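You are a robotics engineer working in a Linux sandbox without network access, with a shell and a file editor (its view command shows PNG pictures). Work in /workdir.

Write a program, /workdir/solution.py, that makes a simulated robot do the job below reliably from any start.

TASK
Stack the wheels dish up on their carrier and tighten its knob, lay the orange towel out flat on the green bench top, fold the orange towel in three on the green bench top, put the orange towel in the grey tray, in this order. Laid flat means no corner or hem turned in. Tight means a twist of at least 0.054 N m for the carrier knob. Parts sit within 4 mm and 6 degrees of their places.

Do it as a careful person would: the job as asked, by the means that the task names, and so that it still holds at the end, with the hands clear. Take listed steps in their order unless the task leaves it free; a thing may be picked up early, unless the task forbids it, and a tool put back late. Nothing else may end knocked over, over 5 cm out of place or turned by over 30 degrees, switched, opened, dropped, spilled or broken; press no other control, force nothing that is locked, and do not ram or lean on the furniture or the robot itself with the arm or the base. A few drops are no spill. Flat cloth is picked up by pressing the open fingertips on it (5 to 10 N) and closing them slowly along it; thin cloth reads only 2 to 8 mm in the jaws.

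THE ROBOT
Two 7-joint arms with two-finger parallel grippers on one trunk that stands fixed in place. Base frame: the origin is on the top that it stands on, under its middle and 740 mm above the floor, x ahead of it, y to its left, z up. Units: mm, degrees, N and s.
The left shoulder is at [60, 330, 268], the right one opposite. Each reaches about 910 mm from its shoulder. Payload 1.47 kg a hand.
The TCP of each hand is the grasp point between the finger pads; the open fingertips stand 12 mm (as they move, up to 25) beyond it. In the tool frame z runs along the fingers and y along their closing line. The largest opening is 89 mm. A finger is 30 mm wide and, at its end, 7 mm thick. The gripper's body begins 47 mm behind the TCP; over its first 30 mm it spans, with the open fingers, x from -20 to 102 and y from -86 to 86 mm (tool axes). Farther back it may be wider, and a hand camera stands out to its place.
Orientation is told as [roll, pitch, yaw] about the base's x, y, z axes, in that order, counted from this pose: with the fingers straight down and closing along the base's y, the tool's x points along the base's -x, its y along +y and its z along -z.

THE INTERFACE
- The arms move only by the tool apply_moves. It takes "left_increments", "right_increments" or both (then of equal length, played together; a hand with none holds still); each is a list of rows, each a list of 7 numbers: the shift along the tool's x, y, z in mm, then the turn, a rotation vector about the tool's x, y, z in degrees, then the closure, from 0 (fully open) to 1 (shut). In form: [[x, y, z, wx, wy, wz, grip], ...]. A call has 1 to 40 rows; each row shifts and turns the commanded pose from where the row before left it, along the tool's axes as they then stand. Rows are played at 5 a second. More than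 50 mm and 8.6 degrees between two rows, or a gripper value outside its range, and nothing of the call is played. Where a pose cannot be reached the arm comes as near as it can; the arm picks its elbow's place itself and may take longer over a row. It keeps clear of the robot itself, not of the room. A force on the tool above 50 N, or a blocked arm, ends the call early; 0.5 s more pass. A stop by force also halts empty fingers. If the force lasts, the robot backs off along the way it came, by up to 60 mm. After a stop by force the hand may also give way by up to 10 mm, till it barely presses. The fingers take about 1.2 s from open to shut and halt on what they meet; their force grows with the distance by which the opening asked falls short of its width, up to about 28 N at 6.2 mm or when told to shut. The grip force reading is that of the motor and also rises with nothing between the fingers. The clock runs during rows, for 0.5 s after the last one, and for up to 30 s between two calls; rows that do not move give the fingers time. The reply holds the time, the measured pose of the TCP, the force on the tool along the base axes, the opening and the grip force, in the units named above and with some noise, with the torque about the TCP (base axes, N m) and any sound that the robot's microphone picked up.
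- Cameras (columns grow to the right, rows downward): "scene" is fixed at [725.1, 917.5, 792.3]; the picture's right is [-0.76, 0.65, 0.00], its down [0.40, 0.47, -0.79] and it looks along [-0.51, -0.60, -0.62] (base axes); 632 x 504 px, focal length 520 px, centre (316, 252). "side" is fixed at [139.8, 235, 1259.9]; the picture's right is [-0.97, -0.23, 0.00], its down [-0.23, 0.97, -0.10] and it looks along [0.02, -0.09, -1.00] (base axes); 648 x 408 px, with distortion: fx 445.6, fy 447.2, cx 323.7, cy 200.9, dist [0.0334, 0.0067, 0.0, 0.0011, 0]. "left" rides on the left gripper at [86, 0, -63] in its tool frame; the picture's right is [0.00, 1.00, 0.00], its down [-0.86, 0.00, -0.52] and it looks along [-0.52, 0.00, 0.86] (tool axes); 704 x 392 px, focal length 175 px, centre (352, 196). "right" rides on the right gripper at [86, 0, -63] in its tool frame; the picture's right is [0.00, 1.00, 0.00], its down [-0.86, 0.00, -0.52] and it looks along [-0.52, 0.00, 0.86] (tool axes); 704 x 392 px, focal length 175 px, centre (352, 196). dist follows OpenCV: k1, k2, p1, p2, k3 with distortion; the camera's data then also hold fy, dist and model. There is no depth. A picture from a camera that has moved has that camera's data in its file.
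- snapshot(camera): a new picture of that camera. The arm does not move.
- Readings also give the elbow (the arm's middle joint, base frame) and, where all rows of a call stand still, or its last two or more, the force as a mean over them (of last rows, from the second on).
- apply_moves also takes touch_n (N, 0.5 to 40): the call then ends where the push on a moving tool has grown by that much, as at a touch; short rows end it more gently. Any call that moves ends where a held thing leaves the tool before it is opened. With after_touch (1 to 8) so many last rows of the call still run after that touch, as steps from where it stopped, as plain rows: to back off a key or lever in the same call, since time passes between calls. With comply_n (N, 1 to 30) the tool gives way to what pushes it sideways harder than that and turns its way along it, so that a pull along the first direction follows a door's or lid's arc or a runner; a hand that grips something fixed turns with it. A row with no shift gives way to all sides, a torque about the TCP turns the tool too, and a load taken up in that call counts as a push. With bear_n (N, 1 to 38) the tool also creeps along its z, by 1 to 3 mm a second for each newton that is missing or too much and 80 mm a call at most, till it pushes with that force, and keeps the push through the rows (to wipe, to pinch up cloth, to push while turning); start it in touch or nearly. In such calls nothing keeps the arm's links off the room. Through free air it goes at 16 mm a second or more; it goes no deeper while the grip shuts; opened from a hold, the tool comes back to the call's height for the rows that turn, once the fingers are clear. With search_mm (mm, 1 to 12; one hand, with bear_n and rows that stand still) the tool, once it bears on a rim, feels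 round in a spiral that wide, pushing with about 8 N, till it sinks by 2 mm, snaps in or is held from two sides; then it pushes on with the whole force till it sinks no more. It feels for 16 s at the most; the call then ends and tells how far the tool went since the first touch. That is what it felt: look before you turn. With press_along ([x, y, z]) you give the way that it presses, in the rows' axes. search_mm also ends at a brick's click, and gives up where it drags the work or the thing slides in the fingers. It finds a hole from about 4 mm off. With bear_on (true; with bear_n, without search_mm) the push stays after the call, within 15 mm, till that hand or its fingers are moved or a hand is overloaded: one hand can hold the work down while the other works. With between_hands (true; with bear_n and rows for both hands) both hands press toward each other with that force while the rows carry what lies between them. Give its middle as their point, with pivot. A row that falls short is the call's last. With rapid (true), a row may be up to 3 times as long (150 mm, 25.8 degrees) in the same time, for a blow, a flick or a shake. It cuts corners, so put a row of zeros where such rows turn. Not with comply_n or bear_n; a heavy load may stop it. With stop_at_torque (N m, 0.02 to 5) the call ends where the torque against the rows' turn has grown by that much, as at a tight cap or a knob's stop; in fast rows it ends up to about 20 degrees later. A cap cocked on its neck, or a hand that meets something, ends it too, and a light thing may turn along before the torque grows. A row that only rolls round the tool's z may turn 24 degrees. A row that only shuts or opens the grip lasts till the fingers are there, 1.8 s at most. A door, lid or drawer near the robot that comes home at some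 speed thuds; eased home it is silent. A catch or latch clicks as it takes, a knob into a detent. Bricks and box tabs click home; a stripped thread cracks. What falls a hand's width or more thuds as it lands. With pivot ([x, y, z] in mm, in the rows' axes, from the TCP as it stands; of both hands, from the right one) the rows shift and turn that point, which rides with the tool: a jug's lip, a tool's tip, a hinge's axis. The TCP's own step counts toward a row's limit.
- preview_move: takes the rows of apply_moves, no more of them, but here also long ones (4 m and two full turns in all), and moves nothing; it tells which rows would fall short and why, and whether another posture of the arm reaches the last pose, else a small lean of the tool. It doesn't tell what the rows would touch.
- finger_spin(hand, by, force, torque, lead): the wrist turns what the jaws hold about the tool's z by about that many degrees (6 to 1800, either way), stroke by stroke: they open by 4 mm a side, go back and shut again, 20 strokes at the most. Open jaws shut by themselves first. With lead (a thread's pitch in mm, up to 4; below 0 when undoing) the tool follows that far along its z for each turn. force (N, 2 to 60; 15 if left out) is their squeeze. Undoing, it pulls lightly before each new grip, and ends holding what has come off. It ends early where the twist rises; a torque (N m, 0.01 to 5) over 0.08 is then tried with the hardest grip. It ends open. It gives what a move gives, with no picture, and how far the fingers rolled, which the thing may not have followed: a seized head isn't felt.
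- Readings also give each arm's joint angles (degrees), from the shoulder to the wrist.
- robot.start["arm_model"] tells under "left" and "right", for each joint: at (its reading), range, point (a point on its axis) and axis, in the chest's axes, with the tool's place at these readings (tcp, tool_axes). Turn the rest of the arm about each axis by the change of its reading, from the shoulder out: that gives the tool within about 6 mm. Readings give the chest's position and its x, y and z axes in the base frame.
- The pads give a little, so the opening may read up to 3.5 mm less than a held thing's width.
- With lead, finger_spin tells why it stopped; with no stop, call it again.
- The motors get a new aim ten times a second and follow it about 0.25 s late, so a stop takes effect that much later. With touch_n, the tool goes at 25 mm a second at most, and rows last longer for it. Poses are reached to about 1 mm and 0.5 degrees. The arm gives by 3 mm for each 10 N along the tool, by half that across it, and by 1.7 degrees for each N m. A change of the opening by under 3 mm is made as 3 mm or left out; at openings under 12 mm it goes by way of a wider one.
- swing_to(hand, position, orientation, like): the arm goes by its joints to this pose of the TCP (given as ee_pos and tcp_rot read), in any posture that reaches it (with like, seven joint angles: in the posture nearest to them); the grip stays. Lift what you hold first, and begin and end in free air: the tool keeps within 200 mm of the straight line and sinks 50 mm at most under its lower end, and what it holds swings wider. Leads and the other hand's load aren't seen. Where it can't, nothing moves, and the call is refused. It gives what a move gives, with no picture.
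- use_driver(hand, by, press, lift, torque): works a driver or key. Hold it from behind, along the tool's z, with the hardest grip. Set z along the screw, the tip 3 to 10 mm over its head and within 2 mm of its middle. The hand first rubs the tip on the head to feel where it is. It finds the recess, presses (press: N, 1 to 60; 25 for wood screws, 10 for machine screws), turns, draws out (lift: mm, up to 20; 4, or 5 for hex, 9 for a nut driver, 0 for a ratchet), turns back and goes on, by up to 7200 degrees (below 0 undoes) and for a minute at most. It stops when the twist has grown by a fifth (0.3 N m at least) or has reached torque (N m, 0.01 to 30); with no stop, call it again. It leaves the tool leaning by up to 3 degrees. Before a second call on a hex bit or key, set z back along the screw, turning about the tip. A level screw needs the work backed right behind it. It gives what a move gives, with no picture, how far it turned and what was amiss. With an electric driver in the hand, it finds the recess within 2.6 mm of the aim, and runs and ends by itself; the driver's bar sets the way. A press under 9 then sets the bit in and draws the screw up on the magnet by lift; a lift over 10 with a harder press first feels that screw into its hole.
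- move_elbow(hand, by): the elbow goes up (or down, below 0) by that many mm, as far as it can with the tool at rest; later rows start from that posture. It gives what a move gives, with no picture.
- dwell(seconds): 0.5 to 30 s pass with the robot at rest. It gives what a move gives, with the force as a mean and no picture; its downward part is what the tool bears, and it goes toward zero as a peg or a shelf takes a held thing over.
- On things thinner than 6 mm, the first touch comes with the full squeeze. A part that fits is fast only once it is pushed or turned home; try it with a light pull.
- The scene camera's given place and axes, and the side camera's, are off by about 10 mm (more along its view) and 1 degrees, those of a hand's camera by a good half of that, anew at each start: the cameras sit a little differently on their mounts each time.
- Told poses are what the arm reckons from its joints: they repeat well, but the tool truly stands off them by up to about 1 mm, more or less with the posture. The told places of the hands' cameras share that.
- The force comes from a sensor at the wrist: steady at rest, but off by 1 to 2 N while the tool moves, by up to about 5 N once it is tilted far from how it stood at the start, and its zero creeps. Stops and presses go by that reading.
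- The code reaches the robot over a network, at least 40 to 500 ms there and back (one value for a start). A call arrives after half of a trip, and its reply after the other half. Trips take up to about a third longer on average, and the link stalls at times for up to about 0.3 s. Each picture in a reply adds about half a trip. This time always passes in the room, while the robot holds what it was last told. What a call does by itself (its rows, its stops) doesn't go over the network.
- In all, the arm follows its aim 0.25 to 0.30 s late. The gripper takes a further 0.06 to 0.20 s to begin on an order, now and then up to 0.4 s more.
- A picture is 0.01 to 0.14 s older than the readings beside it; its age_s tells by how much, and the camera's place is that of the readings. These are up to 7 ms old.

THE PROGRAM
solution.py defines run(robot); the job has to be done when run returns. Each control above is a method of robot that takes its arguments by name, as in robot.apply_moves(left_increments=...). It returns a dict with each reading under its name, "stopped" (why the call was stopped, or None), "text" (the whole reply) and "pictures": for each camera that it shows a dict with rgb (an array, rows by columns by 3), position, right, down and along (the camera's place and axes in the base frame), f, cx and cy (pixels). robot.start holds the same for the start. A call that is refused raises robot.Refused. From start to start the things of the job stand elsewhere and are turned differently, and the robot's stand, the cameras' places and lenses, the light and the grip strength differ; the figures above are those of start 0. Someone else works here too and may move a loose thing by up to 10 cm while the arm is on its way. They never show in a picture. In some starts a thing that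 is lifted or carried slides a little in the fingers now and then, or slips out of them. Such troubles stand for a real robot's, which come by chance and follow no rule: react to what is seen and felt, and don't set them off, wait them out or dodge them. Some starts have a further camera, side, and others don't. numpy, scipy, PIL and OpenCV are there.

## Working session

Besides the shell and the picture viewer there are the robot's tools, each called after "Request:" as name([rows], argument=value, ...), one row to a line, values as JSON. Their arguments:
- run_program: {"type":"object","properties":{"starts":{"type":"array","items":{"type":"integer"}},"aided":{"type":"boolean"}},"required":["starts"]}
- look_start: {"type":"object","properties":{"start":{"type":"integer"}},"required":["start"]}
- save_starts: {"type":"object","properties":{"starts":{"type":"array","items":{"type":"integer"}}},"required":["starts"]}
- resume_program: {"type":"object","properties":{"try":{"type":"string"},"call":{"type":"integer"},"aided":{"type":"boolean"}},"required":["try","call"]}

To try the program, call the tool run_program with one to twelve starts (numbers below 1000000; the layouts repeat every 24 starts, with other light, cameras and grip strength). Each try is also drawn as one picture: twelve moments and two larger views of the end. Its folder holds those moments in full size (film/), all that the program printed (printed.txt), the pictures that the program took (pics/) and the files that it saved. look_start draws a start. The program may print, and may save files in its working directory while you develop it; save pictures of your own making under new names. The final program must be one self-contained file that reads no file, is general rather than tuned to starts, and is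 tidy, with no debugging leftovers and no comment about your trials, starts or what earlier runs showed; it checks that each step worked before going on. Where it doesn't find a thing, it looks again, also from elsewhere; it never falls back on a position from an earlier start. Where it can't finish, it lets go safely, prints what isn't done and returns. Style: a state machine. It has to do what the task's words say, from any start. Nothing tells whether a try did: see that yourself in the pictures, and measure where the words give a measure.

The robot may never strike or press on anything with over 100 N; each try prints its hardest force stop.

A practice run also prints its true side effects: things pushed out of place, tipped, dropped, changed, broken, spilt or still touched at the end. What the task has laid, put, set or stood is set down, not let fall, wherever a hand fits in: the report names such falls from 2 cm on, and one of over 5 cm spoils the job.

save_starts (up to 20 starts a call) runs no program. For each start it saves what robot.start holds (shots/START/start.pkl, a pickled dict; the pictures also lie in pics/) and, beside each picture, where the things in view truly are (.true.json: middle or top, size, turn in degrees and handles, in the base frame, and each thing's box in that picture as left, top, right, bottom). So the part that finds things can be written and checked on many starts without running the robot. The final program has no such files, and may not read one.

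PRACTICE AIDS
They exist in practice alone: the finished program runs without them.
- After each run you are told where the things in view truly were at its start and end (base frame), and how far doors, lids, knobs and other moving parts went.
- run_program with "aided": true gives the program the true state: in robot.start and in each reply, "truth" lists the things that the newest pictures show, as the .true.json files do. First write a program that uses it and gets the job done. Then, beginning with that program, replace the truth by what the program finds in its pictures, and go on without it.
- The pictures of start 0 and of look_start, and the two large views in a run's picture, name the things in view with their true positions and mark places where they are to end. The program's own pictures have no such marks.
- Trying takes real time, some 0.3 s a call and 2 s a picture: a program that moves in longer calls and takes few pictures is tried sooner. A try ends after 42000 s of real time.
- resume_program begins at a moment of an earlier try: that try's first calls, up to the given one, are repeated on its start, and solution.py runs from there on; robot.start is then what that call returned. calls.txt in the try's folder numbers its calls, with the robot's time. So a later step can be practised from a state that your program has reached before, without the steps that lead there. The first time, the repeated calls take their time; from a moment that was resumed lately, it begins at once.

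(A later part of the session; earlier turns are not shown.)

```bash
cd /workdir; cat src/f_towel.py | head -520
```

```text
# --------------------------------------------------------------------------------- the towel

HEM_INSET = 12.0  # of a pinch, from the edge of the cloth
CREASE_AT = 115.0  # a third of the towel's length, less what the bends take up
STRIP_HANG = 240.0  # of the folded towel, held by one end
SCOOPS = ((20.0, 56.0), (-20.0, 66.0), (-25.0, 52.0), (30.0, 70.0), (10.0, 62.0))  # twist and opening, tried in turn
MOST_DRAGS, FLAT_WITHIN = 4, 3.0
ROUNDING = 8.5  # the bluntness that even a flat corner may show

# The two corners of a short hem, the blunter one, and by how many mm the hem misses lying flat (below 0 where it does).
Hem = namedtuple("Hem", "left right blunter flaw")


def corner_hold(corner, line):
    """A hold just inside the corner, across whichever of its sides runs more nearly along the line."""
    turn = min((wrap(bearing(arm) - line, 180.0) for arm in corner.arms), key=abs)
    return Hold(corner.point + corner.inward * (17.0 if corner.merit > 0.6 else 23.0), line + turn)


def pair_merit(outline, one, two):
    """How much two corners look like the ends of one short hem."""
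    line, apart = two.point - one.point, length(two.point - one.point)
    aimed = [max(arm @ unit(way * line) for arm in corner.arms) for corner, way in ((one, 1), (two, -1))]
    steps = (one.index - two.index) % len(outline.points)
    run = Outline.STEP * min(steps, len(outline.points) - steps)
    whole = math.exp(-((apart - TOWEL_WIDTH) / 14.0) ** 2 - ((run - apart) / 25.0) ** 2)
    return (one.merit + two.merit + 0.4 * sum(aimed) + whole
            - max(run - 290.0, 0.0) / 70.0 - max(170.0 - run, 0.0) / 50.0 - max(apart - 275.0, 0.0) / 100.0)


def ends_of(oblong):
    """The middles of the two short sides, by their bearings."""
    return {end: oblong.centre + compass(end) * oblong.length / 2 for end in (oblong.angle, oblong.angle + 180.0)}


def lift_stations(station, middle, hang):
    """Stations that draw a lying cloth up over its middle without dragging it."""
    return [np.array([*(station[:2] + part * (middle - station[:2])), z, station[3], 0.94 * station[4]])
            for part, z in ((0.0, station[2] + 35.0), (0.3, 0.55 * hang), (1.0, hang + 10.0))]


def fold_shifts(way, travel):
    """Shifts that carry a crease `travel` along the way, high enough to lift the trailing layer off the rest."""
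    return [np.array([*(compass(way) * run), z]) for run, z in (
        (5.0, 25.0), (50.0, 60.0), (110.0, 92.0), (travel - 74.0, 80.0), (travel - 39.0, 57.0), (travel - 12.0, 27.0), (travel, 8.0))]


class TowelWork:
    """The states that lay the towel out, fold it and put it in the tray."""

    def __init__(self, cell):
        self.cell, self.arms = cell, cell.arms
        self.outline = self.shape = self.clasp = self.hung_hem = None
        self.lay_side = self.lay_way = self.drag_way = 0.0
        self.drags = self.scoops = 0
        self.leeway = -15.0  # grows with each lift of the open towel: lifts crease it, till a small flaw is the lesser evil
        self.ways_tried = []  # of laying down what the hands hold
        self.spreads = []  # how much of the towel lay open at each lift by two corners
        self.flaws = []  # by how much it missed lying flat, each time since it was laid down
        self.next_hem = np.zeros(2)  # the direction of the hem by which it is best lifted
        self.hems_curl = self.was_brushed = self.was_held_lengthwise = False
        self.lies_flat = self.was_flat = self.is_pleated = self.is_stowed = False

    # Sensing.

    def see_towel(self):
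        cell = self.cell
        if cell.towel is None:
            raise Setback("the towel is not in view")
        long_way = self.shape.angle if self.shape else 0.0
        size = (TOWEL_WIDTH, TOWEL_LENGTH / 3) if self.is_pleated else (TOWEL_LENGTH, TOWEL_WIDTH)
        for z in (245.0, 300.0):
            view = cell.look_down_on(oblong_corners(Oblong(cell.towel, long_way, *size), -30.0), z)
            self.outline = Outline(view, cell.towel, cell.floor(cell.towel) + (6.0 if self.is_pleated else 2.0))
            moved = length(self.outline.box.centre - cell.towel)
            cell.towel, long_way = self.outline.box[:2]
            if self.outline.is_whole and moved < 90.0:
                break
        self.shape = self.outline.box
        cell.notice_moves(view)
        print("DEV outline", np.round([*cell.towel, *self.outline.box[1:], self.outline.area / 910.0]), self.outline.is_whole)

    def see_hem(self, way):
        """The short hem on that side, from right above it, where a raised edge does not look longer."""
        box = self.shape
        strip = Oblong(box.centre + compass(way) * box.length / 2, way, 0.0, box.width)
        outline = Outline(self.cell.look_down_on(oblong_corners(strip, -30.0), 170.0, ahead=75.0), box.centre)
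        left, right = outline.tip(way + 45.0), outline.tip(way - 45.0)
        blunter = max(outline.square_tip(way + 45.0), outline.square_tip(way - 45.0), key=lambda tip: tip.bluntness)
        flaws = (TOWEL_WIDTH - 14.0 - length(left - right), outline.shortfalls(left, right).max() - 7.0,
                 blunter.bluntness - ROUNDING, -3.0 - self.cell.clearance(resampled([left, right], 20)).min())
        print("DEV hem", round(way), np.round(flaws), round(blunter.way))
        return Hem(left, right, blunter, max(flaws))

    def spread(self):
        """The share of the towel's area that its outline covers."""
        return self.outline.area / (TOWEL_LENGTH * TOWEL_WIDTH)

    def is_spread(self):
        """Whether the towel is nearly all open, and nearly all on the free bench."""
        return (self.spread() > 0.85 and abs(self.shape.width - TOWEL_WIDTH) < 24.0
                and self.cell.clearance(self.outline.points).min() > -25.0)

    def is_flat(self):
        """Whether all four sides are full and all four corners square. If not, the worse hem is to trail or hang."""
        ahead, behind = self.see_hem(self.drag_way), self.see_hem(self.drag_way + 180.0)
        side_flaw = TOWEL_LENGTH - 14.0 - min(length(ahead.left - behind.right), length(ahead.right - behind.left))
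        self.flaws.append(max(ahead.flaw, behind.flaw, side_flaw))
        print("DEV flat", np.round([length(ahead.left - behind.right), length(ahead.right - behind.left)]), round(self.flaws[-1], 1))
        if ahead.flaw > max(behind.flaw, 0.0):
            self.drag_way += 180.0
        self.next_hem = compass(self.drag_way)
        self.hems_curl = side_flaw > max(ahead.flaw, behind.flaw) + FLAT_WITHIN
        self.hung_hem = min(ahead, behind, key=lambda hem: hem.left @ compass(self.lay_way) + hem.right @ compass(self.lay_way))
        return self.flaws[-1] < FLAT_WITHIN * (self.drags > 1) + max(self.leeway, 0.0)

    def is_folded(self, slack):
        """Whether the outline is that of the towel folded in three."""
        box = self.outline.box
        print("DEV shape", np.round(box[2:]), round(self.outline.area / (box.length * box.width), 3))
        return (max(abs(box.length - TOWEL_WIDTH), abs(box.width - TOWEL_LENGTH / 3)) < slack
                and self.outline.area > (box.length - slack / 2) * (box.width - slack / 2))

    def lies_in_tray(self):
        return self.cell.tray is not None and tray_outline(self.cell.tray).gap(self.outline.points).max() < 6.0

    def may_lay_again(self):
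        return any(map(self.arms.holds, HANDS)) and len(self.ways_tried) < 4

    def may_stow_again(self):
        return self.may_lay_again() and self.clasp.is_holding()

    # Planning.

    def has_creased_corner(self):
        """Whether a corner has stayed turned in though it hung from the open towel."""
        return (self.is_spread() and self.drags > 0 and self.spreads[-1:] > [0.85]
                and self.hung_hem.blunter.bluntness > ROUNDING + FLAT_WITHIN)

    def is_worth_smoothing(self):
        """Whether the towel lies open, and has no gross flaw or crease that the last drag left as it was."""
        is_stubborn = (len(self.flaws) > 1 and abs(self.flaws[-1] - self.flaws[-2]) < 6.0
                       and (self.flaws[-1] > 10.0 or self.has_creased_corner()))
        return self.is_spread() and self.drags < MOST_DRAGS and not is_stubborn and not self.was_held_lengthwise

    def stronger_remedy(self):
        return State.BRUSH_CORNER if self.has_creased_corner() and not self.was_brushed else State.LIFT_TOWEL

    def idle_lifts(self):
        """How many lifts in a row have not opened the towel any further."""
        gains = [spread > max(self.spreads[:index], default=0.0) + 0.03 for index, spread in enumerate(self.spreads)]
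        return gains[::-1].index(True)

    def corner_pairs(self):
        """(merit, clasp) for the pairs of corners that look most like the ends of a short hem."""
        corners, change = self.outline.corners(), 0.2 + 0.3 * min(self.idle_lifts() + len(self.flaws), 2)
        pairs = sorted(((pair_merit(self.outline, one, two) + change * self.next_hem @ unit(one.point + two.point - 2 * self.cell.towel),
                         one, two) for one, two in product(corners, corners)
                        if length(one.point - two.point) > 140.0 and abs(wrap(bearing(one.point - two.point) - 90.0)) < 100.0),
                       key=lambda pair: -pair[0])
        for merit, one, two in pairs[:5]:
            line = bearing(one.point - two.point)
            yield merit, plan_clasp(self.cell, {"left": corner_hold(one, line), "right": corner_hold(two, line)})

    def long_sides(self):
        """(merit, clasp) for the long sides. One that is turned in runs less straight, and falls open if it hangs."""
        box, outline = self.shape, self.outline
        for way in (box.angle + 90.0, box.angle - 90.0):
            bend = outline.shortfalls(outline.tip(way + 45.0), outline.tip(way - 45.0))[2:-2].std()
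            for clasp in self.hem_clasps(Oblong(box.centre, way, box.width, box.length), way + 180.0, 16.0, (25.0, 45.0)):
                yield 5.0 + 0.8 * self.next_hem @ compass(way) - 0.3 * min(bend, 4.0), clasp

    def choose_clasp(self):
        """A short hem; a long side where that has not helped; a single corner where nothing else has."""
        cell, idle, spread = self.cell, self.idle_lifts(), self.spread()
        options = [(0.5 * corner.merit, plan_clasp(cell, {hand: corner_hold(corner, bearing(corner.inward) + 90.0)}))
                   for corner in self.outline.corners() for hand in HANDS]
        options += [(-0.5, plan_clasp(cell, {hand: Hold(cell.towel, 90.0)})) for hand in HANDS]
        if idle < (2 if spread < 0.65 else 7):
            options += self.corner_pairs()
        if idle in (1, 2, 5) and 0.65 < spread < 0.94 and self.shape.length > TOWEL_LENGTH - 36.0:
            options += self.long_sides()
        print("DEV corners", idle, [(round(merit, 1), round(clasp.score)) for merit, clasp in options if len(clasp.holds) == 2])
        return max(options, key=lambda pair: pair[0] + 0.012 * pair[1].score + 0.03 * min(pair[1].score + 35.0, 0.0))[1]

    def inside_hem(self, point, inward, inset):
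        """The point on the line through the given one that lies `inset` inside the outline."""
        line = point + np.outer(np.arange(-20.0, 45.0), compass(inward))
        return next((place for place in line if self.outline.depth(place) >= 0.0), point) + inset * compass(inward)

    def hem_clasps(self, box, inward, inset, margins, onward=()):
        """Two-handed clasps of the hem from which `inward` leads over the cloth, each margin in from its ends."""
        middle = box.centre - compass(inward) * box.length / 2
        for hem in (hem for hem in (wrap(inward + 90.0), wrap(inward - 90.0)) if abs(wrap(hem - 90.0)) < 110.0):
            for margin in margins:
                ends = {hand: middle + SIDE[hand] * compass(hem) * (box.width / 2 - margin) for hand in HANDS}
                clasp = plan_clasp(self.cell, {hand: Hold(self.inside_hem(ends[hand], inward, inset), hem) for hand in HANDS}, onward)
                clasp.score -= 0.3 * (margin - margins[0])
                yield clasp

    def free_run(self, box, way, most):
        """How far, up to `most`, the towel can move this way and stay clear of things."""
        hem, runs = resampled(oblong_corners(box._replace(angle=way))[:2], 20), np.arange(5.0, most + 1.0, 5.0)
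        least = min(14.0, self.cell.clearance(hem).min() - 3.0)
        clear = self.cell.clearance(hem + runs[:, None, None] * compass(way)).min(1) > least
        return runs[np.logical_and.accumulate(clear)].max(initial=0.0)

    def doubt_of(self, way):
        """What speaks against laying the towel down along a way that has failed."""
        return 60.0 * sum(abs(wrap(way - tried)) < 15.0 for tried in self.ways_tried)

    def lay_options(self, site):
        """(merit, way, stations) for laying the hanging towel on the site, best with room to drag it back."""
        hem, span = self.clasp.station[3:]
        ends = hem + wrap(site.angle + 90.0 - hem, 180.0) + np.array([-180.0, 0.0, 180.0])
        for end in ends[(np.abs(wrap(ends - 90.0)) < 112.0) & (np.abs(ends - hem) <= 180.0)] if span else ends:
            for merit, way in ((0.0, end + self.lay_side), (-40.0, end - self.lay_side)):
                for beyond in {0.0, self.free_run(site, way, 45.0 - self.free_run(site, way + 180.0, 25.0))}:
                    lay = lay_stations(site.centre + beyond * compass(way), way, end, span, site.length)
                    stations = [*approach(self.clasp, self.clasp.station, lay[0], site.length), *lay]
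                    yield merit + 0.2 * beyond + self.clasp.plan(stations)[0] - self.doubt_of(way), way, stations

    def choose_lay(self):
        """(site, way, stations); a poorer site is weighed only while it could still win."""
        size = (TOWEL_WIDTH, TOWEL_LENGTH) if self.was_held_lengthwise else (TOWEL_LENGTH, TOWEL_WIDTH)
        best = (-math.inf,)
        for score, site in sorted(lay_sites(self.cell, *size), key=lambda pair: -pair[0]):
            if score - 8.0 > best[0]:
                merit, way, stations = max(self.lay_options(site), key=lambda option: option[0])
                best = max(best, (score + merit, site, way, stations), key=lambda option: option[0])
        return best[1:]

    def drag_option(self, way):
        """(run, clasp) for drawing the towel along this way by the hem on that side."""
        clasp = max(self.hem_clasps(self.shape, way + 180.0, 30.0, (30.0, 50.0)), key=lambda clasp: clasp.score)
        return clasp.slide_range(way, self.free_run(self.shape, way, 45.0)) * (clasp.score > -70.0), clasp

    def scoop_options(self, edges):
        """Every way to scoop at these edges, each given under its bearing from the strip."""
        return [Scoop(self.cell, hand, edges[end], end, side, *SCOOPS[self.scoops % len(SCOOPS)])
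                for hand, end, side in product(HANDS, edges, (-1.0, 1.0))]

    def stow_option(self, scoop, start, way):
        """(merit, stations to the tray, stations into it) for laying the hanging strip down along this way.

        Its tail is drawn over the tray's rim, which keeps it from tucking under. The fingertips stay
        just off the tray's floor, which they would drag along.
        """
        cell, way = self.cell, way - scoop.skew
        ahead = azimuth(scoop.hand, cell.tray.centre) - scoop.to_hem[scoop.hand]
        lay = lay_stations(cell.tray.centre + 7.0 * compass(way), way, ahead + wrap(way - ahead), 0.0, TOWEL_WIDTH, scoop.gathered, 56.0)
        lay[:, 2] += np.where(lay[:, 2] > 20.0, TRAY_HEIGHT, TRAY_FLOOR + 2.0)
        lay = np.insert(lay, -1, raised(lay[-1], 7.0), axis=0)
        there = [*approach(scoop, start, lay[0], STRIP_HANG), raised(lay[0], 20.0)]
        cramped = 0.1 * max(-cell.bench.margin(lay[0]), 0.0) + 0.5 * max(110.0 - length(lay[0, :2] - cell.carrier), 0.0)
        return scoop.plan([start, *there, *lay])[0] - cramped - 0.02 * abs(lay[0, 3] - start[3]), there, lay

    def stow_way(self, scoop):
        """(merit, way) of the better direction in which to lay the strip into the tray."""
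        start, angle = lift_stations(scoop.station, self.shape.centre, STRIP_HANG)[-1], self.cell.tray.angle
        return max((self.stow_option(scoop, start, way)[0] - self.doubt_of(way), way) for way in (angle, angle + 180.0))

    # States.

    def check_towel(self):
        self.see_towel()
        self.is_pleated = self.is_pleated and self.is_folded(36.0 if self.scoops else 28.0)
        self.is_stowed, self.ways_tried = self.is_pleated and self.lies_in_tray(), []
        if self.is_pleated:
            return State.DONE if self.is_stowed else State.SCOOP_TOWEL
        self.drag_way += wrap(self.shape.angle - self.drag_way, 180.0)
        self.lies_flat = self.is_spread() and self.is_flat()
        if self.lies_flat and self.drags:
            return State.FOLD_TOWEL
        return State.SMOOTH_TOWEL if self.is_worth_smoothing() else self.stronger_remedy()

    def lift_towel(self):
        """Lift the towel by its corners and let it hang out. It is to land the same side up, unless its
        hems curl up or brushing has not reached a corner, which is then tucked under."""
        flip = self.is_spread() and self.drags and (self.hems_curl or self.was_brushed and self.has_creased_corner())
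        print("DEV flip" * bool(flip) or "DEV")
        self.leeway += self.is_spread() * (12.0 if self.was_flat else 3.0)
        has_collapsed = self.spread() < max(self.spreads, default=0.0) - 0.2
        self.spreads = self.spreads * (not has_collapsed) + [self.spread()]
        clasp = self.clasp = self.choose_clasp()
        self.spreads *= len(clasp.holds) == 2
        side = wrap(bearing(clasp.station[:2] - self.cell.towel) - clasp.station[3])
        self.lay_side = math.copysign(90.0, -side if flip else side)
        if not clasp.take(self.outline):
            return State.CHECK_TOWEL
        clasp.carry(lift_stations(clasp.station, self.cell.towel, TOWEL_LENGTH))
        if len(clasp.holds) == 2:
            clasp.stretch()
        if not clasp.is_holding():
            raise Setback("the towel slipped out")
        return State.LAY_TOWEL

    def regain_towel(self):
        """Go on from where the hands stand; one that has lost the towel goes to wait at the side."""
        self.clasp = self.clasp.remaining()
        if len(self.clasp.holds) == 1:
            self.cell.go(self.clasp.poses)
        return State.LAY_TOWEL

    def lay_towel(self):
        """Lay the hanging towel down on a free place."""
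        self.was_held_lengthwise = self.clasp.station[4] > TOWEL_WIDTH
        site, way, stations = self.choose_lay()
        self.ways_tried.append(way)
        print("DEV site", np.round([*site.centre, site.angle, self.clasp.station[4]]))
        print("DEV side", "same" if abs(way - stations[-1][3] - self.lay_side) < 1 else "flip", round(way))
        self.clasp.carry(stations)
        self.clasp.let_go()
        self.cell.towel, self.shape, self.next_hem = site.centre, site, compass(way + 180.0)
        self.lay_way, self.drag_way, self.drags, self.was_brushed, self.flaws = way, way + 180.0, 0, False, []
        return State.CHECK_TOWEL

    def smooth_towel(self):
        """Draw the towel along the bench by one hem, under the fingertips, so that the rest pulls straight."""
        way = self.drag_way
        run, clasp = self.drag_option(way)
        if run < 25.0 and not self.lies_flat and self.drag_option(way + 180.0)[0] > run:
            way += 180.0
            run, clasp = self.drag_option(way)
        print("DEV drag", round(way), run, round(clasp.score))
        self.drags += 1
        if run < 15.0:
            return State.FOLD_TOWEL if self.lies_flat else self.stronger_remedy()
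        if clasp.press(self.outline, 16.0, 4.5):
            clasp.slide(run * compass(way))
        return State.CHECK_TOWEL

    def brush_corner(self):
        """Brush outward over a corner that is turned in, with one hand's shut fingers."""
        corner, outward, bluntness = self.hung_hem.blunter
        run = bluntness + 20.0
        hold = Hold(corner - (bluntness + run) * compass(outward), outward + 90.0)
        clasp = max((plan_clasp(self.cell, {hand: hold}, [run * compass(outward)]) for hand in HANDS), key=lambda clasp: clasp.score)
        self.was_brushed = True
        print("DEV brush", corner.round(), round(bluntness), round(clasp.score), clasp.slide_range(outward, run + 5.0))
        if clasp.score > -70.0 and clasp.slide_range(outward, run + 5.0) >= run and clasp.press(self.outline, 0.0, 3.0):
            clasp.brush(run * compass(outward))
        return State.CHECK_TOWEL

    def fold_towel(self):
        """Pinch up a crease a third of the way along and carry it to the far hem, which pleats the towel in three."""
        shape, options, self.scoops = self.shape, [], 0
        self.was_flat = self.was_flat or self.flaws[-1] < FLAT_WITHIN
        for way in (shape.angle, shape.angle + 180.0):
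            strip = Oblong(shape.centre + compass(way) * TOWEL_LENGTH / 3, way + 90.0, TOWEL_WIDTH, TOWEL_LENGTH / 3)
            in_reach = max(scoop.score for scoop in self.scoop_options(ends_of(strip)))
            shifts = fold_shifts(way, shape.length - CREASE_AT - 12.0)
            for clasp in self.hem_clasps(shape, way, CREASE_AT, (25.0, 45.0, 60.0), shifts[2::2]):
                clasp.wrists, stations = Clasp.UNTWISTED, [shifted(clasp.station, by) for by in shifts]
                options.append((clasp.score + clasp.plan(stations)[0] + 0.5 * in_reach, clasp, stations, strip))
        _, clasp, stations, strip = max(options, key=lambda option: option[0])
        print("DEV fold", round(strip.angle - 90), round(clasp.score), round(clasp.station[4]))
        if clasp.take(self.outline):
            clasp.carry(stations, step=16.0)
            clasp.let_go()
            self.cell.towel, self.shape, self.is_pleated = strip.centre, strip, True
            self.leeway = max(self.leeway, 0.0)
        return State.CHECK_TOWEL

    def scoop_towel(self):
        """Take the folded towel by one end and let it hang."""
        cell, shape = self.cell, self.shape
        if not self.scoops:
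            cell.look_at_tray()
        edges = {end: self.inside_hem(edge, end + 180.0, 0.0) for end, edge in ends_of(shape).items()}
        scoop = self.clasp = max(self.scoop_options(edges), key=lambda scoop: scoop.score + self.stow_way(scoop)[0])
        print("DEV stow", scoop.hand, round(scoop.station[3]), round(scoop.score), np.round(self.stow_way(scoop)))
        self.scoops += 1
        if not scoop.take(self.outline):
            return State.CHECK_TOWEL
        high = lift_stations(scoop.station, shape.centre, STRIP_HANG)[1:]
        scoop.go_on_from_here()
        scoop.carry(high, step=24.0)
        if not scoop.is_holding():
            raise Setback("a layer of the towel slipped out")
        return State.STOW_TOWEL

    def stow_towel(self):
        """Bring the hanging strip to the tray, see that the tray is still there, and lay the strip into it."""
        cell, scoop = self.cell, self.clasp
        scoop.go_on_from_here()
        way = self.stow_way(scoop)[1]
        self.ways_tried.append(way)
        scoop.carry(self.stow_option(scoop, scoop.station, way)[1])
        cell.notice_moves(cell.look(scoop.hand))
        way += wrap(cell.tray.angle - way, 180.0)
        scoop.carry(self.stow_option(scoop, scoop.station, way)[2], step=20.0)
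        scoop.let_go(lean=scoop.poses[scoop.hand][4:])
        cell.towel = cell.tray.centre
        return State.CHECK_TRAY

    def check_tray(self):
        cell = self.cell
        self.outline = Outline(cell.look_at_tray(), cell.towel, TRAY_FLOOR + 6.0)
        self.is_stowed = self.is_folded(36.0) and self.lies_in_tray()
        print("DEV outline", np.round([*self.outline.box.centre, *self.outline.box[1:], self.outline.area / 910.0]), self.is_stowed)
        return State.DONE if self.is_stowed else State.CHECK_TOWEL
```

```bash
cd /workdir; cat src/e_cloth.py
```

```text
# ---------------------------------------------------------------------------- handling cloth

TIP = (0.0, 0.0, tip_length(0.0))
PINCH_OPENING, PINCH_FORCE = 34.0, 6.5
GIVE = 0.3  # of the arm, in mm for each N
FIRM_PINCH = 1.8  # in the jaws; with less, they have only the tip of a bend, which slips out
SCOOP_TRIAL = (25.0, 65.0)  # how far a scooped end is drawn back and up, to see that it all comes along

# Where a hand pinches the cloth, and the bearing of the hem there, from the right hand to the left.
Hold = namedtuple("Hold", "point hem")

# A station is [x, y, z, bearing, span]: the middle between the fingertips that hold a hem, the
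# bearing from the right hand to the left, and their distance, which is 0 for a single hand.


def pinch_options(hand, hold, floor, blocks, onward):
    """The best poses, with their scores, in which the fingers stand on the cloth and close across its hem.

    The hand is to have room there, above there, and after each of the `onward` shifts.
    """
    side, twist, tilt = (grid.ravel() for grid in np.meshgrid(
        (0.0, 180.0), np.arange(-60.0, 61.0, 15.0), np.arange(-30.0, 31.0, 7.5)))
    ahead = azimuth(hand, hold.point)
    heading = ahead + wrap(hold.hem + 90.0 - 90.0 * SIDE[hand] + side + twist - ahead)
    edge = TIP + np.outer(np.sign(tilt), (9.0, 0.0, 0.0))
    poses = pose_holding(at_height(hold.point, floor), edge, heading, compass(heading) * tilt[:, None])
    rooms = Body(hand, np.stack([poses, raised(poses, 60.0), *(shifted(poses, by) for by in onward)]), PINCH_OPENING).room(blocks)
    scores = (np.minimum(rooms[:2].min(0) - 15.0, 0.0) + 10.0 * np.minimum(rooms[:2].min(0) - 3.0, 0.0)
              + 0.5 * np.minimum(rooms.min(0), 0.0) - 0.2 * np.abs(twist) - 0.4 * np.abs(tilt) - side / 45.0)
    best = np.argsort(-scores)[:30]
    return poses[best], scores[best]


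def pinch_doubt(cell, point):
    """What speaks against a pinch here: the bench's edge, a rigid thing between the jaws, earlier misses."""
    straddled = PINCH_OPENING / 2 + 8.0 - min((block.gap(point) for block in cell.blocks()), default=math.inf)
    return 2.0 * max(18.0 - cell.bench.margin(point), 0.0) + 300.0 * (straddled > 0.0) + 15.0 * cell.misses_at(point) ** 2


def plan_clasp(cell, holds, onward=()):
    """The best clasp for these holds; its score is 0 at best."""
    options = {hand: pinch_options(hand, hold, cell.floor(hold.point), cell.blocks(), onward) for hand, hold in holds.items()}
    doubt = sum(pinch_doubt(cell, hold.point) for hold in holds.values())
    if len(holds) == 1:
        (hand, (poses, scores)), = options.items()
        return Clasp(cell, holds, {hand: poses[0]}, scores[0] - doubt)
    (left, left_scores), (right, right_scores) = options["left"], options["right"]
    gaps = Body("left", left[:, None], PINCH_OPENING).gap_to(Body("right", right[None], PINCH_OPENING))
    scores = left_scores[:, None] + right_scores + 2.0 * np.minimum(gaps + 8.0, 0.0)
    row, column = np.unravel_index(scores.argmax(), scores.shape)
    return Clasp(cell, holds, {"left": left[row], "right": right[column]}, scores.max() - doubt)


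def cheapest_chain(costs, options, start):
    """The index of one option for each step, so that their costs and the changes between them are least."""
    changes = 0.004 * length(options[:, None] - options) ** 2
    total, came_from = costs[0] + 0.004 * length(options - start) ** 2, []
    for cost in costs[1:]:
        sums = total[:, None] + changes
        came_from.append(sums.argmin(0))
        total = sums.min(0) + cost
    chain = [total.argmin()]
    for links in reversed(came_from):
        chain.append(links[chain[-1]])
    return chain[::-1]


def closely_spaced(stations, step=45.0):
    """The stations after the first, with more between those that lie far apart."""
    stations = np.asarray(stations, float)
    counts = np.ceil(np.abs(np.diff(stations, axis=0) * [1, 1, 1, 3, 0.5]).max(1) / step + 1e-6).astype(int)
    return np.concatenate([resampled(stations[index:index + 2], count + 1)[1:] for index, count in enumerate(counts)])


class Clasp:
    """One hand or both holding a hem."""

    WRISTS = np.array([(twist, x, y) for twist in range(-75, 76, 25) for x in range(-48, 49, 12)
                       for y in range(-48, 49, 12) if math.hypot(x, y) < 55], float)
    UNTWISTED = WRISTS[WRISTS[:, 0] == 0.0]
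    LEAST_SPAN = WRIST_SPAN[0]

    def __init__(self, cell, holds, poses, score=0.0):
        self.cell, self.arms, self.holds, self.poses, self.score = cell, cell.arms, holds, dict(poses), score
        self.wrists = self.WRISTS  # the twists and leans to choose from while carrying
        tips = np.array([point_on(poses[hand], TIP) for hand in HANDS if hand in poses])
        line = tips[0, :2] - tips[-1, :2]
        hem = bearing(line) if len(holds) == 2 else next(iter(holds.values())).hem
        self.station = np.array([*tips.mean(0), hem, length(line)])
        self.to_hem = {hand: poses[hand][3] - hem - wrap(hold.hem - hem) for hand, hold in holds.items()}

    def plan(self, stations):
        """(score, path of each hand) through the stations, with the wrists turned aside no more than needed."""
        stations = closely_spaced([self.station, *stations])
        steps, twists, leans = np.arange(len(stations)), self.wrists[:, 0], self.wrists[:, 1:]
        unease = 0.05 * np.abs(twists) + (0.06 + 0.3 * (stations[:, 2:3] < 40.0)) * length(leans)
        poses, bodies, rooms, paths, scores = {}, {}, {}, {}, {}
        for hand in self.holds:
            tips = stations[:, :3] + np.pad(SIDE[hand] * stations[:, 4:] / 2 * compass(stations[:, 3]), ((0, 0), (0, 1)))
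            poses[hand] = pose_holding(tips[:, None], TIP, stations[:, 3:4] + self.to_hem[hand] + twists, leans)
            bodies[hand] = Body(hand, poses[hand], PINCH_OPENING)
            rooms[hand] = np.minimum(bodies[hand].room(self.cell.blocks()), bodies[hand].span - self.LEAST_SPAN)
        for hand in (2 * list(self.holds))[:2 * len(self.holds) - 1]:
            room, start = rooms[hand], self.poses[hand][3:] - (self.station[3] + self.to_hem[hand], 0.0, 0.0)
            if OTHER[hand] in paths:
                other = Body(OTHER[hand], paths[OTHER[hand]][:, None], PINCH_OPENING)
                room = np.minimum(room, bodies[hand].gap_to(other) + 10.0)
            chain = cheapest_chain(unease + np.maximum(12.0 - room, 0.0), self.wrists, start)
            paths[hand] = poses[hand][steps, chain]
            scores[hand] = min(room[steps, chain].min() - 8.0, 0.0) - unease[steps, chain].mean()
        return sum(scores.values()), paths

    def carry(self, stations, step=28.0):
        score, paths = self.plan(stations)
        print("DEV carry", round(score, 1), np.round(stations[-1]))
        if score < -70.0:
            raise Setback("there is no clear way for the towel")
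        if len(paths) == 1:
            self.cell.make_way(*next(iter(paths.items())))
        stopped = self.arms.follow(paths, step=step)
        if stopped or any(length(self.arms.pose(hand) - path[-1]) > 22.0 for hand, path in paths.items()):
            raise Setback(stopped or "an arm fell short with the towel")
        self.station, self.poses = np.array(stations[-1], float), {hand: path[-1] for hand, path in paths.items()}

    def shift(self, *shifts, **how):
        """Move the hands alike, by each of the shifts from where they are."""
        return self.arms.follow({hand: [shifted(self.arms.aim[hand], by) for by in shifts] for hand in self.holds}, **how)

    def is_holding(self):
        return all(self.arms.holds(hand) for hand in self.holds)

    def press(self, outline, opening, force):
        """Set the fingertips on the cloth; tell whether it still lay there."""
        cell, arms, misses = self.cell, self.arms, self.cell.missed_pinches
        cell.missed_pinches = misses + [hold.point for hold in self.holds.values()]  # until the hands have got there
        cell.go({hand: raised(pose, 60.0) for hand, pose in self.poses.items()}, opening=opening)
        hand = next(iter(self.holds))
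        if not outline.is_still_in(cell.look(hand), self.holds[hand].point):
            return False
        arms.aim.update({hand: arms.pose(hand) for hand in self.holds})
        stopped = arms.follow({hand: [raised(pose, 24.0), pose] for hand, pose in self.poses.items()}, step=(18.0, 4.0))
        if stopped:
            raise Setback(stopped)
        self.bear_down(force)
        cell.missed_pinches = misses
        print("DEV pinch", [pose.round() for pose in self.poses.values()])
        return True

    def bear_down(self, force):
        arms = self.arms
        for _ in range(5):
            lack = {hand: force - arms.force(hand)[2] for hand in self.holds}
            if max(map(abs, lack.values())) < 2.0:
                break
            arms.follow({hand: [raised(arms.aim[hand], -GIVE * lack[hand])] for hand in self.holds})

    def take(self, outline):
        """Press the open fingertips on the cloth and close them; tell whether every hand has it firmly."""
        if not self.press(outline, PINCH_OPENING, PINCH_FORCE):
            return False
        self.shift(*[(0.0, 0.0)] * 5, opening=[*np.linspace(PINCH_OPENING, 14.0, 4)[1:], 0.0, 0.0])
        print("DEV widths", [self.arms.width(hand) for hand in self.holds])
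        misses = [hold.point for hand, hold in self.holds.items() if self.arms.width(hand) < FIRM_PINCH]
        if misses:
            self.cell.missed_pinches += misses
            self.let_go()
        return not misses

    def slide_range(self, way, most):
        """How far, up to `most`, the hands have room to slide this way."""
        runs = np.arange(0.0, most + 1.0, 5.0)
        shifts = np.pad(np.outer(runs, compass(way)), ((0, 0), (0, 4)))
        room = np.min([Body(hand, pose + shifts, 16.0).room(self.cell.blocks()) for hand, pose in self.poses.items()], axis=0)
        return runs[np.logical_and.accumulate(room >= min(room[0], 3.0))].max()

    def slide(self, by):
        """Slide the fingertips along the bench, parting a little, and lift them off."""
        apart = 4.0 * compass(self.station[3])
        goals = {hand: [shifted(self.arms.aim[hand], by + SIDE[hand] * apart)] for hand in self.holds}
        self.arms.follow(goals, step=5.0, touch_n=20.0)
        self.shift((0.0, 0.0), (0.0, 0.0, 70.0), step=20.0)

    def brush(self, by):
        """Skim the fingertips over the cloth, which turns a raised flap over, and press its crease flat."""
        clear = 1.5 + GIVE * max(self.arms.force(hand)[2] for hand in self.holds)
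        self.shift((0.0, 0.0, clear), (*by, clear), (*by, 0.0), step=4.0)
        self.bear_down(6.0)
        self.arms.rest(2.0)
        self.shift((0.0, 0.0, 35.0), (0.0, 0.0, 70.0), opening=[0.0, PINCH_OPENING], step=20.0)

    def stretch(self):
        """Part the hands until the hem between them is just taut."""
        arms, outward = self.arms, compass(self.station[3]) / 2
        arms.follow({hand: [shifted(arms.aim[hand], SIDE[hand] * outward * (TOWEL_LENGTH - self.station[4]))] for hand in HANDS},
                    step=3.0, touch_n=2.0)
        self.poses = dict(arms.aim)
        self.station[4] = length(point_on(self.poses["left"], TIP) - point_on(self.poses["right"], TIP)) - 4.0

    def let_go(self):
        self.shift((0.0, 0.0), (0.0, 0.0), (0.0, 0.0, 70.0), opening=PINCH_OPENING, step=25.0)

    def remaining(self):
        """The clasp of those hands that still hold the cloth, as they stand now."""
        arms = self.arms
        poses = {hand: arms.aim[hand] for hand in self.holds if arms.holds(hand)}
        return Clasp(self.cell, {hand: Hold(pose[:2], pose[3] - self.to_hem[hand]) for hand, pose in poses.items()}, poses)


class Scoop(Clasp):
    """One hand taking all layers at the end of a folded strip: the inner finger pins them down, and the
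    outer one sweeps in along the bench from beyond their edge."""

    WRISTS = Clasp.UNTWISTED
    LEAST_SPAN = WRIST_SPAN[0] + 65.0  # sweeping the end out again may bring the wrist that much nearer
    ALL_LAYERS = (5.2, 8.7)  # in the jaws; with more, a loop props them and the lower layers fall out
    SETTLING = 0.55  # by which the jaws close further once the layers hang

    def __init__(self, cell, hand, edge, end, side, twist, opening):
        """`end` is the bearing from the strip to its `edge`; `side` tells which finger is the inner one."""
        self.hand, self.edge, self.side, self.opening, outward = hand, edge, side, opening, compass(end + twist)
        self.skew = 0.42 * twist  # a twisted scoop ends off the strip's middle, which then hangs and lands askew
        self.step_down = 2.8 if cell.floor(edge) else 4.0  # to the outer fingertip, which must not drag the tray
        beyond = edge + (4.0 + 15.0 * abs(compass(twist)[1])) * compass(end)
        pin = at_height(beyond - opening * outward, cell.floor(edge) + 3.0)
        self.gathered = (edge - pin[:2]) @ compass(end)
        heading = azimuth(hand, pin) + wrap(end + twist - 90.0 * side - azimuth(hand, pin))
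        pose = pose_holding(pin, self.inner_tip(opening), heading, self.dip(opening) * outward)
        room = Body(hand, np.stack([pose, raised(pose, 60.0)]), opening).room(cell.blocks()).min()
        score = min(room - 15.0, 0.0) + 10.0 * min(room - 3.0, cell.bench.margin(beyond) - 18.0, 0.0)
        super().__init__(cell, {hand: Hold(edge, end)}, {hand: pose}, score - 15.0 * cell.misses_at(edge) ** 2)
        self.station[:3] = pin

    def inner_tip(self, opening):
        return 0.0, self.side * opening / 2, tip_length(opening)

    def dip(self, opening):
        """The lean that keeps the outer fingertip on the bench while the inner one stands on the layers."""
        return min(math.degrees(self.step_down / (opening + 7.0)), 8.0)

    def sweep(self, openings, lean=(0.0, 0.0)):
        """Move the jaws through these openings with the inner fingertip at rest."""
        aim = self.arms.aim[self.hand]
        pin, outward = point_on(aim, self.inner_tip(max(self.arms.opening[self.hand], 7.0))), compass(aim[3] + 90.0 * self.side)
        poses = [pose_holding(pin, self.inner_tip(width), aim[3], lean + self.dip(width) * outward) for width in np.maximum(openings, 7.0)]
        self.arms.move(self.hand, *poses, opening=openings)

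    def is_holding(self):
        return self.arms.holds(self.hand) and self.ALL_LAYERS[0] < self.arms.width(self.hand) < self.ALL_LAYERS[1]

    def take(self, outline):
        """Scoop the end up and lift it a little; put it back unless all its layers come along."""
        if not self.press(outline, self.opening, 7.0):
            return False
        self.sweep([*np.arange(self.opening - 4.0, 13.0, -4.0), 0.0, 0.0])
        shut = self.poses[self.hand] = self.arms.aim[self.hand]
        print("DEV scoop", self.arms.width(self.hand))
        if self.is_holding() and self.arms.width(self.hand) > self.ALL_LAYERS[0] + self.SETTLING:
            self.shift((*(-SCOOP_TRIAL[0] * compass(self.station[3])), SCOOP_TRIAL[1]), step=16.0)
            print("DEV scoop", self.arms.width(self.hand))
            if self.is_holding() and not self.left_a_layer():
                return True
        self.arms.move(self.hand, raised(shut, 2.0), step=16.0)
        self.let_go(self.opening + 8.0)
        return False

    def go_on_from_here(self):
        pose = self.poses[self.hand] = self.arms.aim[self.hand]
        self.station = np.array([*point_on(pose, TIP), pose[3] - self.to_hem[self.hand], 0.0])

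    def left_a_layer(self):
        """Whether cloth still lies on the bench where the lifted end was."""
        view = self.cell.look(self.hand)
        places = self.edge + turned(level_grid((-14.0, -40.0), (-5.0, 41.0), 4.0, 0.0).reshape(-1, 3)[:, :2], self.station[3])
        points = np.column_stack([places, np.full(len(places), self.cell.floor(self.edge))])
        print("DEV left", view.sample(view.towel_mask(), points, 0.0).mean().round(2), self.cell.robot.n)
        return view.sample(view.towel_mask(), points, 0.0).mean() > 0.8

    def let_go(self, opening=54.0, lean=(0.0, 0.0)):
        """Sweep the gathered end out flat again and lift the fingers off."""
        self.sweep([*np.arange(16.0, opening, 8.0), opening], lean)
        self.shift((0.0, 0.0, 70.0), step=25.0)


def lay_stations(centre, way, hem, span, hang, gathered=27.0, drag=24.0):
    """Stations that lay a hanging cloth down round the centre, the hands going the given way.

    So much of its length is `gathered` in the jaws, and by `drag` it is drawn along once it lies.
    """
    profile = np.array([(0.0, 1.08, drag + 36.0), (0.0, 1.01, drag + 30.0), (0.21, 0.9, drag), (0.36, 0.8, drag), (0.6, 0.6, drag),
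                        (0.78, 0.42, drag), (0.93, 0.18, drag), (1.0, 0.06, 24.0), (1.0, 0.012, 0.0)])
    laid, hanging, still_to_drag = profile.T
    places = centre + np.outer(laid * (hang - gathered) - still_to_drag - hang / 2, compass(way))
    return np.column_stack([places, hanging * (hang - gathered), np.broadcast_to((hem, span), places.shape)])


def approach(clasp, start, goal, hang):
    """Stations that bring a hanging cloth from one station to above another, clear of tray and carrier.
    A single hand goes round its shoulder, at a distance that keeps the elbow off the wall."""
    stations = resampled([start, goal], 9)
    if len(clasp.holds) == 1:
        hand, = clasp.holds
        angle, reach = resampled([(azimuth(hand, end), length(end[:2] - SHOULDER[hand][:2])) for end in (start, goal)], 9).T
        stations[1:-1, :2] = (SHOULDER[hand][:2] + compass(angle) * np.maximum(reach, 330.0)[:, None])[1:-1]
    near = [Block(station[:2], 0.0, 0.0, (station[4] / 2 + 45.0, 45.0), station[3]).gap(clasp.cell.carrier) < WHEEL_RADIUS
            for station in stations]
    stations[1:-1, 2] = hang + np.where(np.convolve(near, np.ones(5), "same")[1:-1] > 0, STACK_TOP, TRAY_HEIGHT)
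    climb = stations[1, 2] - start[2]
    return [raised(start, climb / 2)] * int(climb > 20.0) + list(stations[1:-1:2])


def lay_sites(cell, hang, span):
    """(score, site): the best free place to lay the towel in each of three ranges of directions,
    clear of things and with its corners in easy reach."""
    pitch, sites = 5.0, []
    grid = level_grid((-50.0, -560.0), (600.0, 620.0), pitch, 0.0)[..., :2]
    clearance, around = cell.clearance(grid).astype(np.float32), level_grid((-210, -210), (211, 211), pitch, 0.0)
    for angle in np.arange(-80.0, 81.0, 5.0):
        shape = Block((0.0, 0.0), 0.0, 0.0, (hang / 2, span / 2), angle).gap(around) < pitch / 2
        free = cv2.erode(clearance, shape.astype(np.uint8), borderValue=-100.0)
        score = 0.6 * np.minimum(free, 50.0) + 2.5 * np.minimum(free, 18.0) - 0.1 * abs(angle) - 0.01 * length(grid - cell.towel)
        for hand, corner in zip(2 * HANDS, oblong_corners(Oblong(0.0, angle, hang, span), 15.0)):
            own, other, trunk, carrier = (length(grid + corner - place[:2]) for place in (
                SHOULDER[hand], SHOULDER[OTHER[hand]], np.zeros(2), cell.carrier))
            strains = (260.0 - own, own - 620.0, 240.0 - other, 170.0 - trunk, 150.0 - carrier)
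            score -= 0.003 * sum(np.maximum(strain, 0.0) ** 2 for strain in strains)
        sites.append((score.max(), Oblong(grid.reshape(-1, 2)[score.argmax()], angle, hang, span)))
    return [max(sites[first:first + 11], key=lambda site: site[0]) for first in (0, 11, 22)]
```

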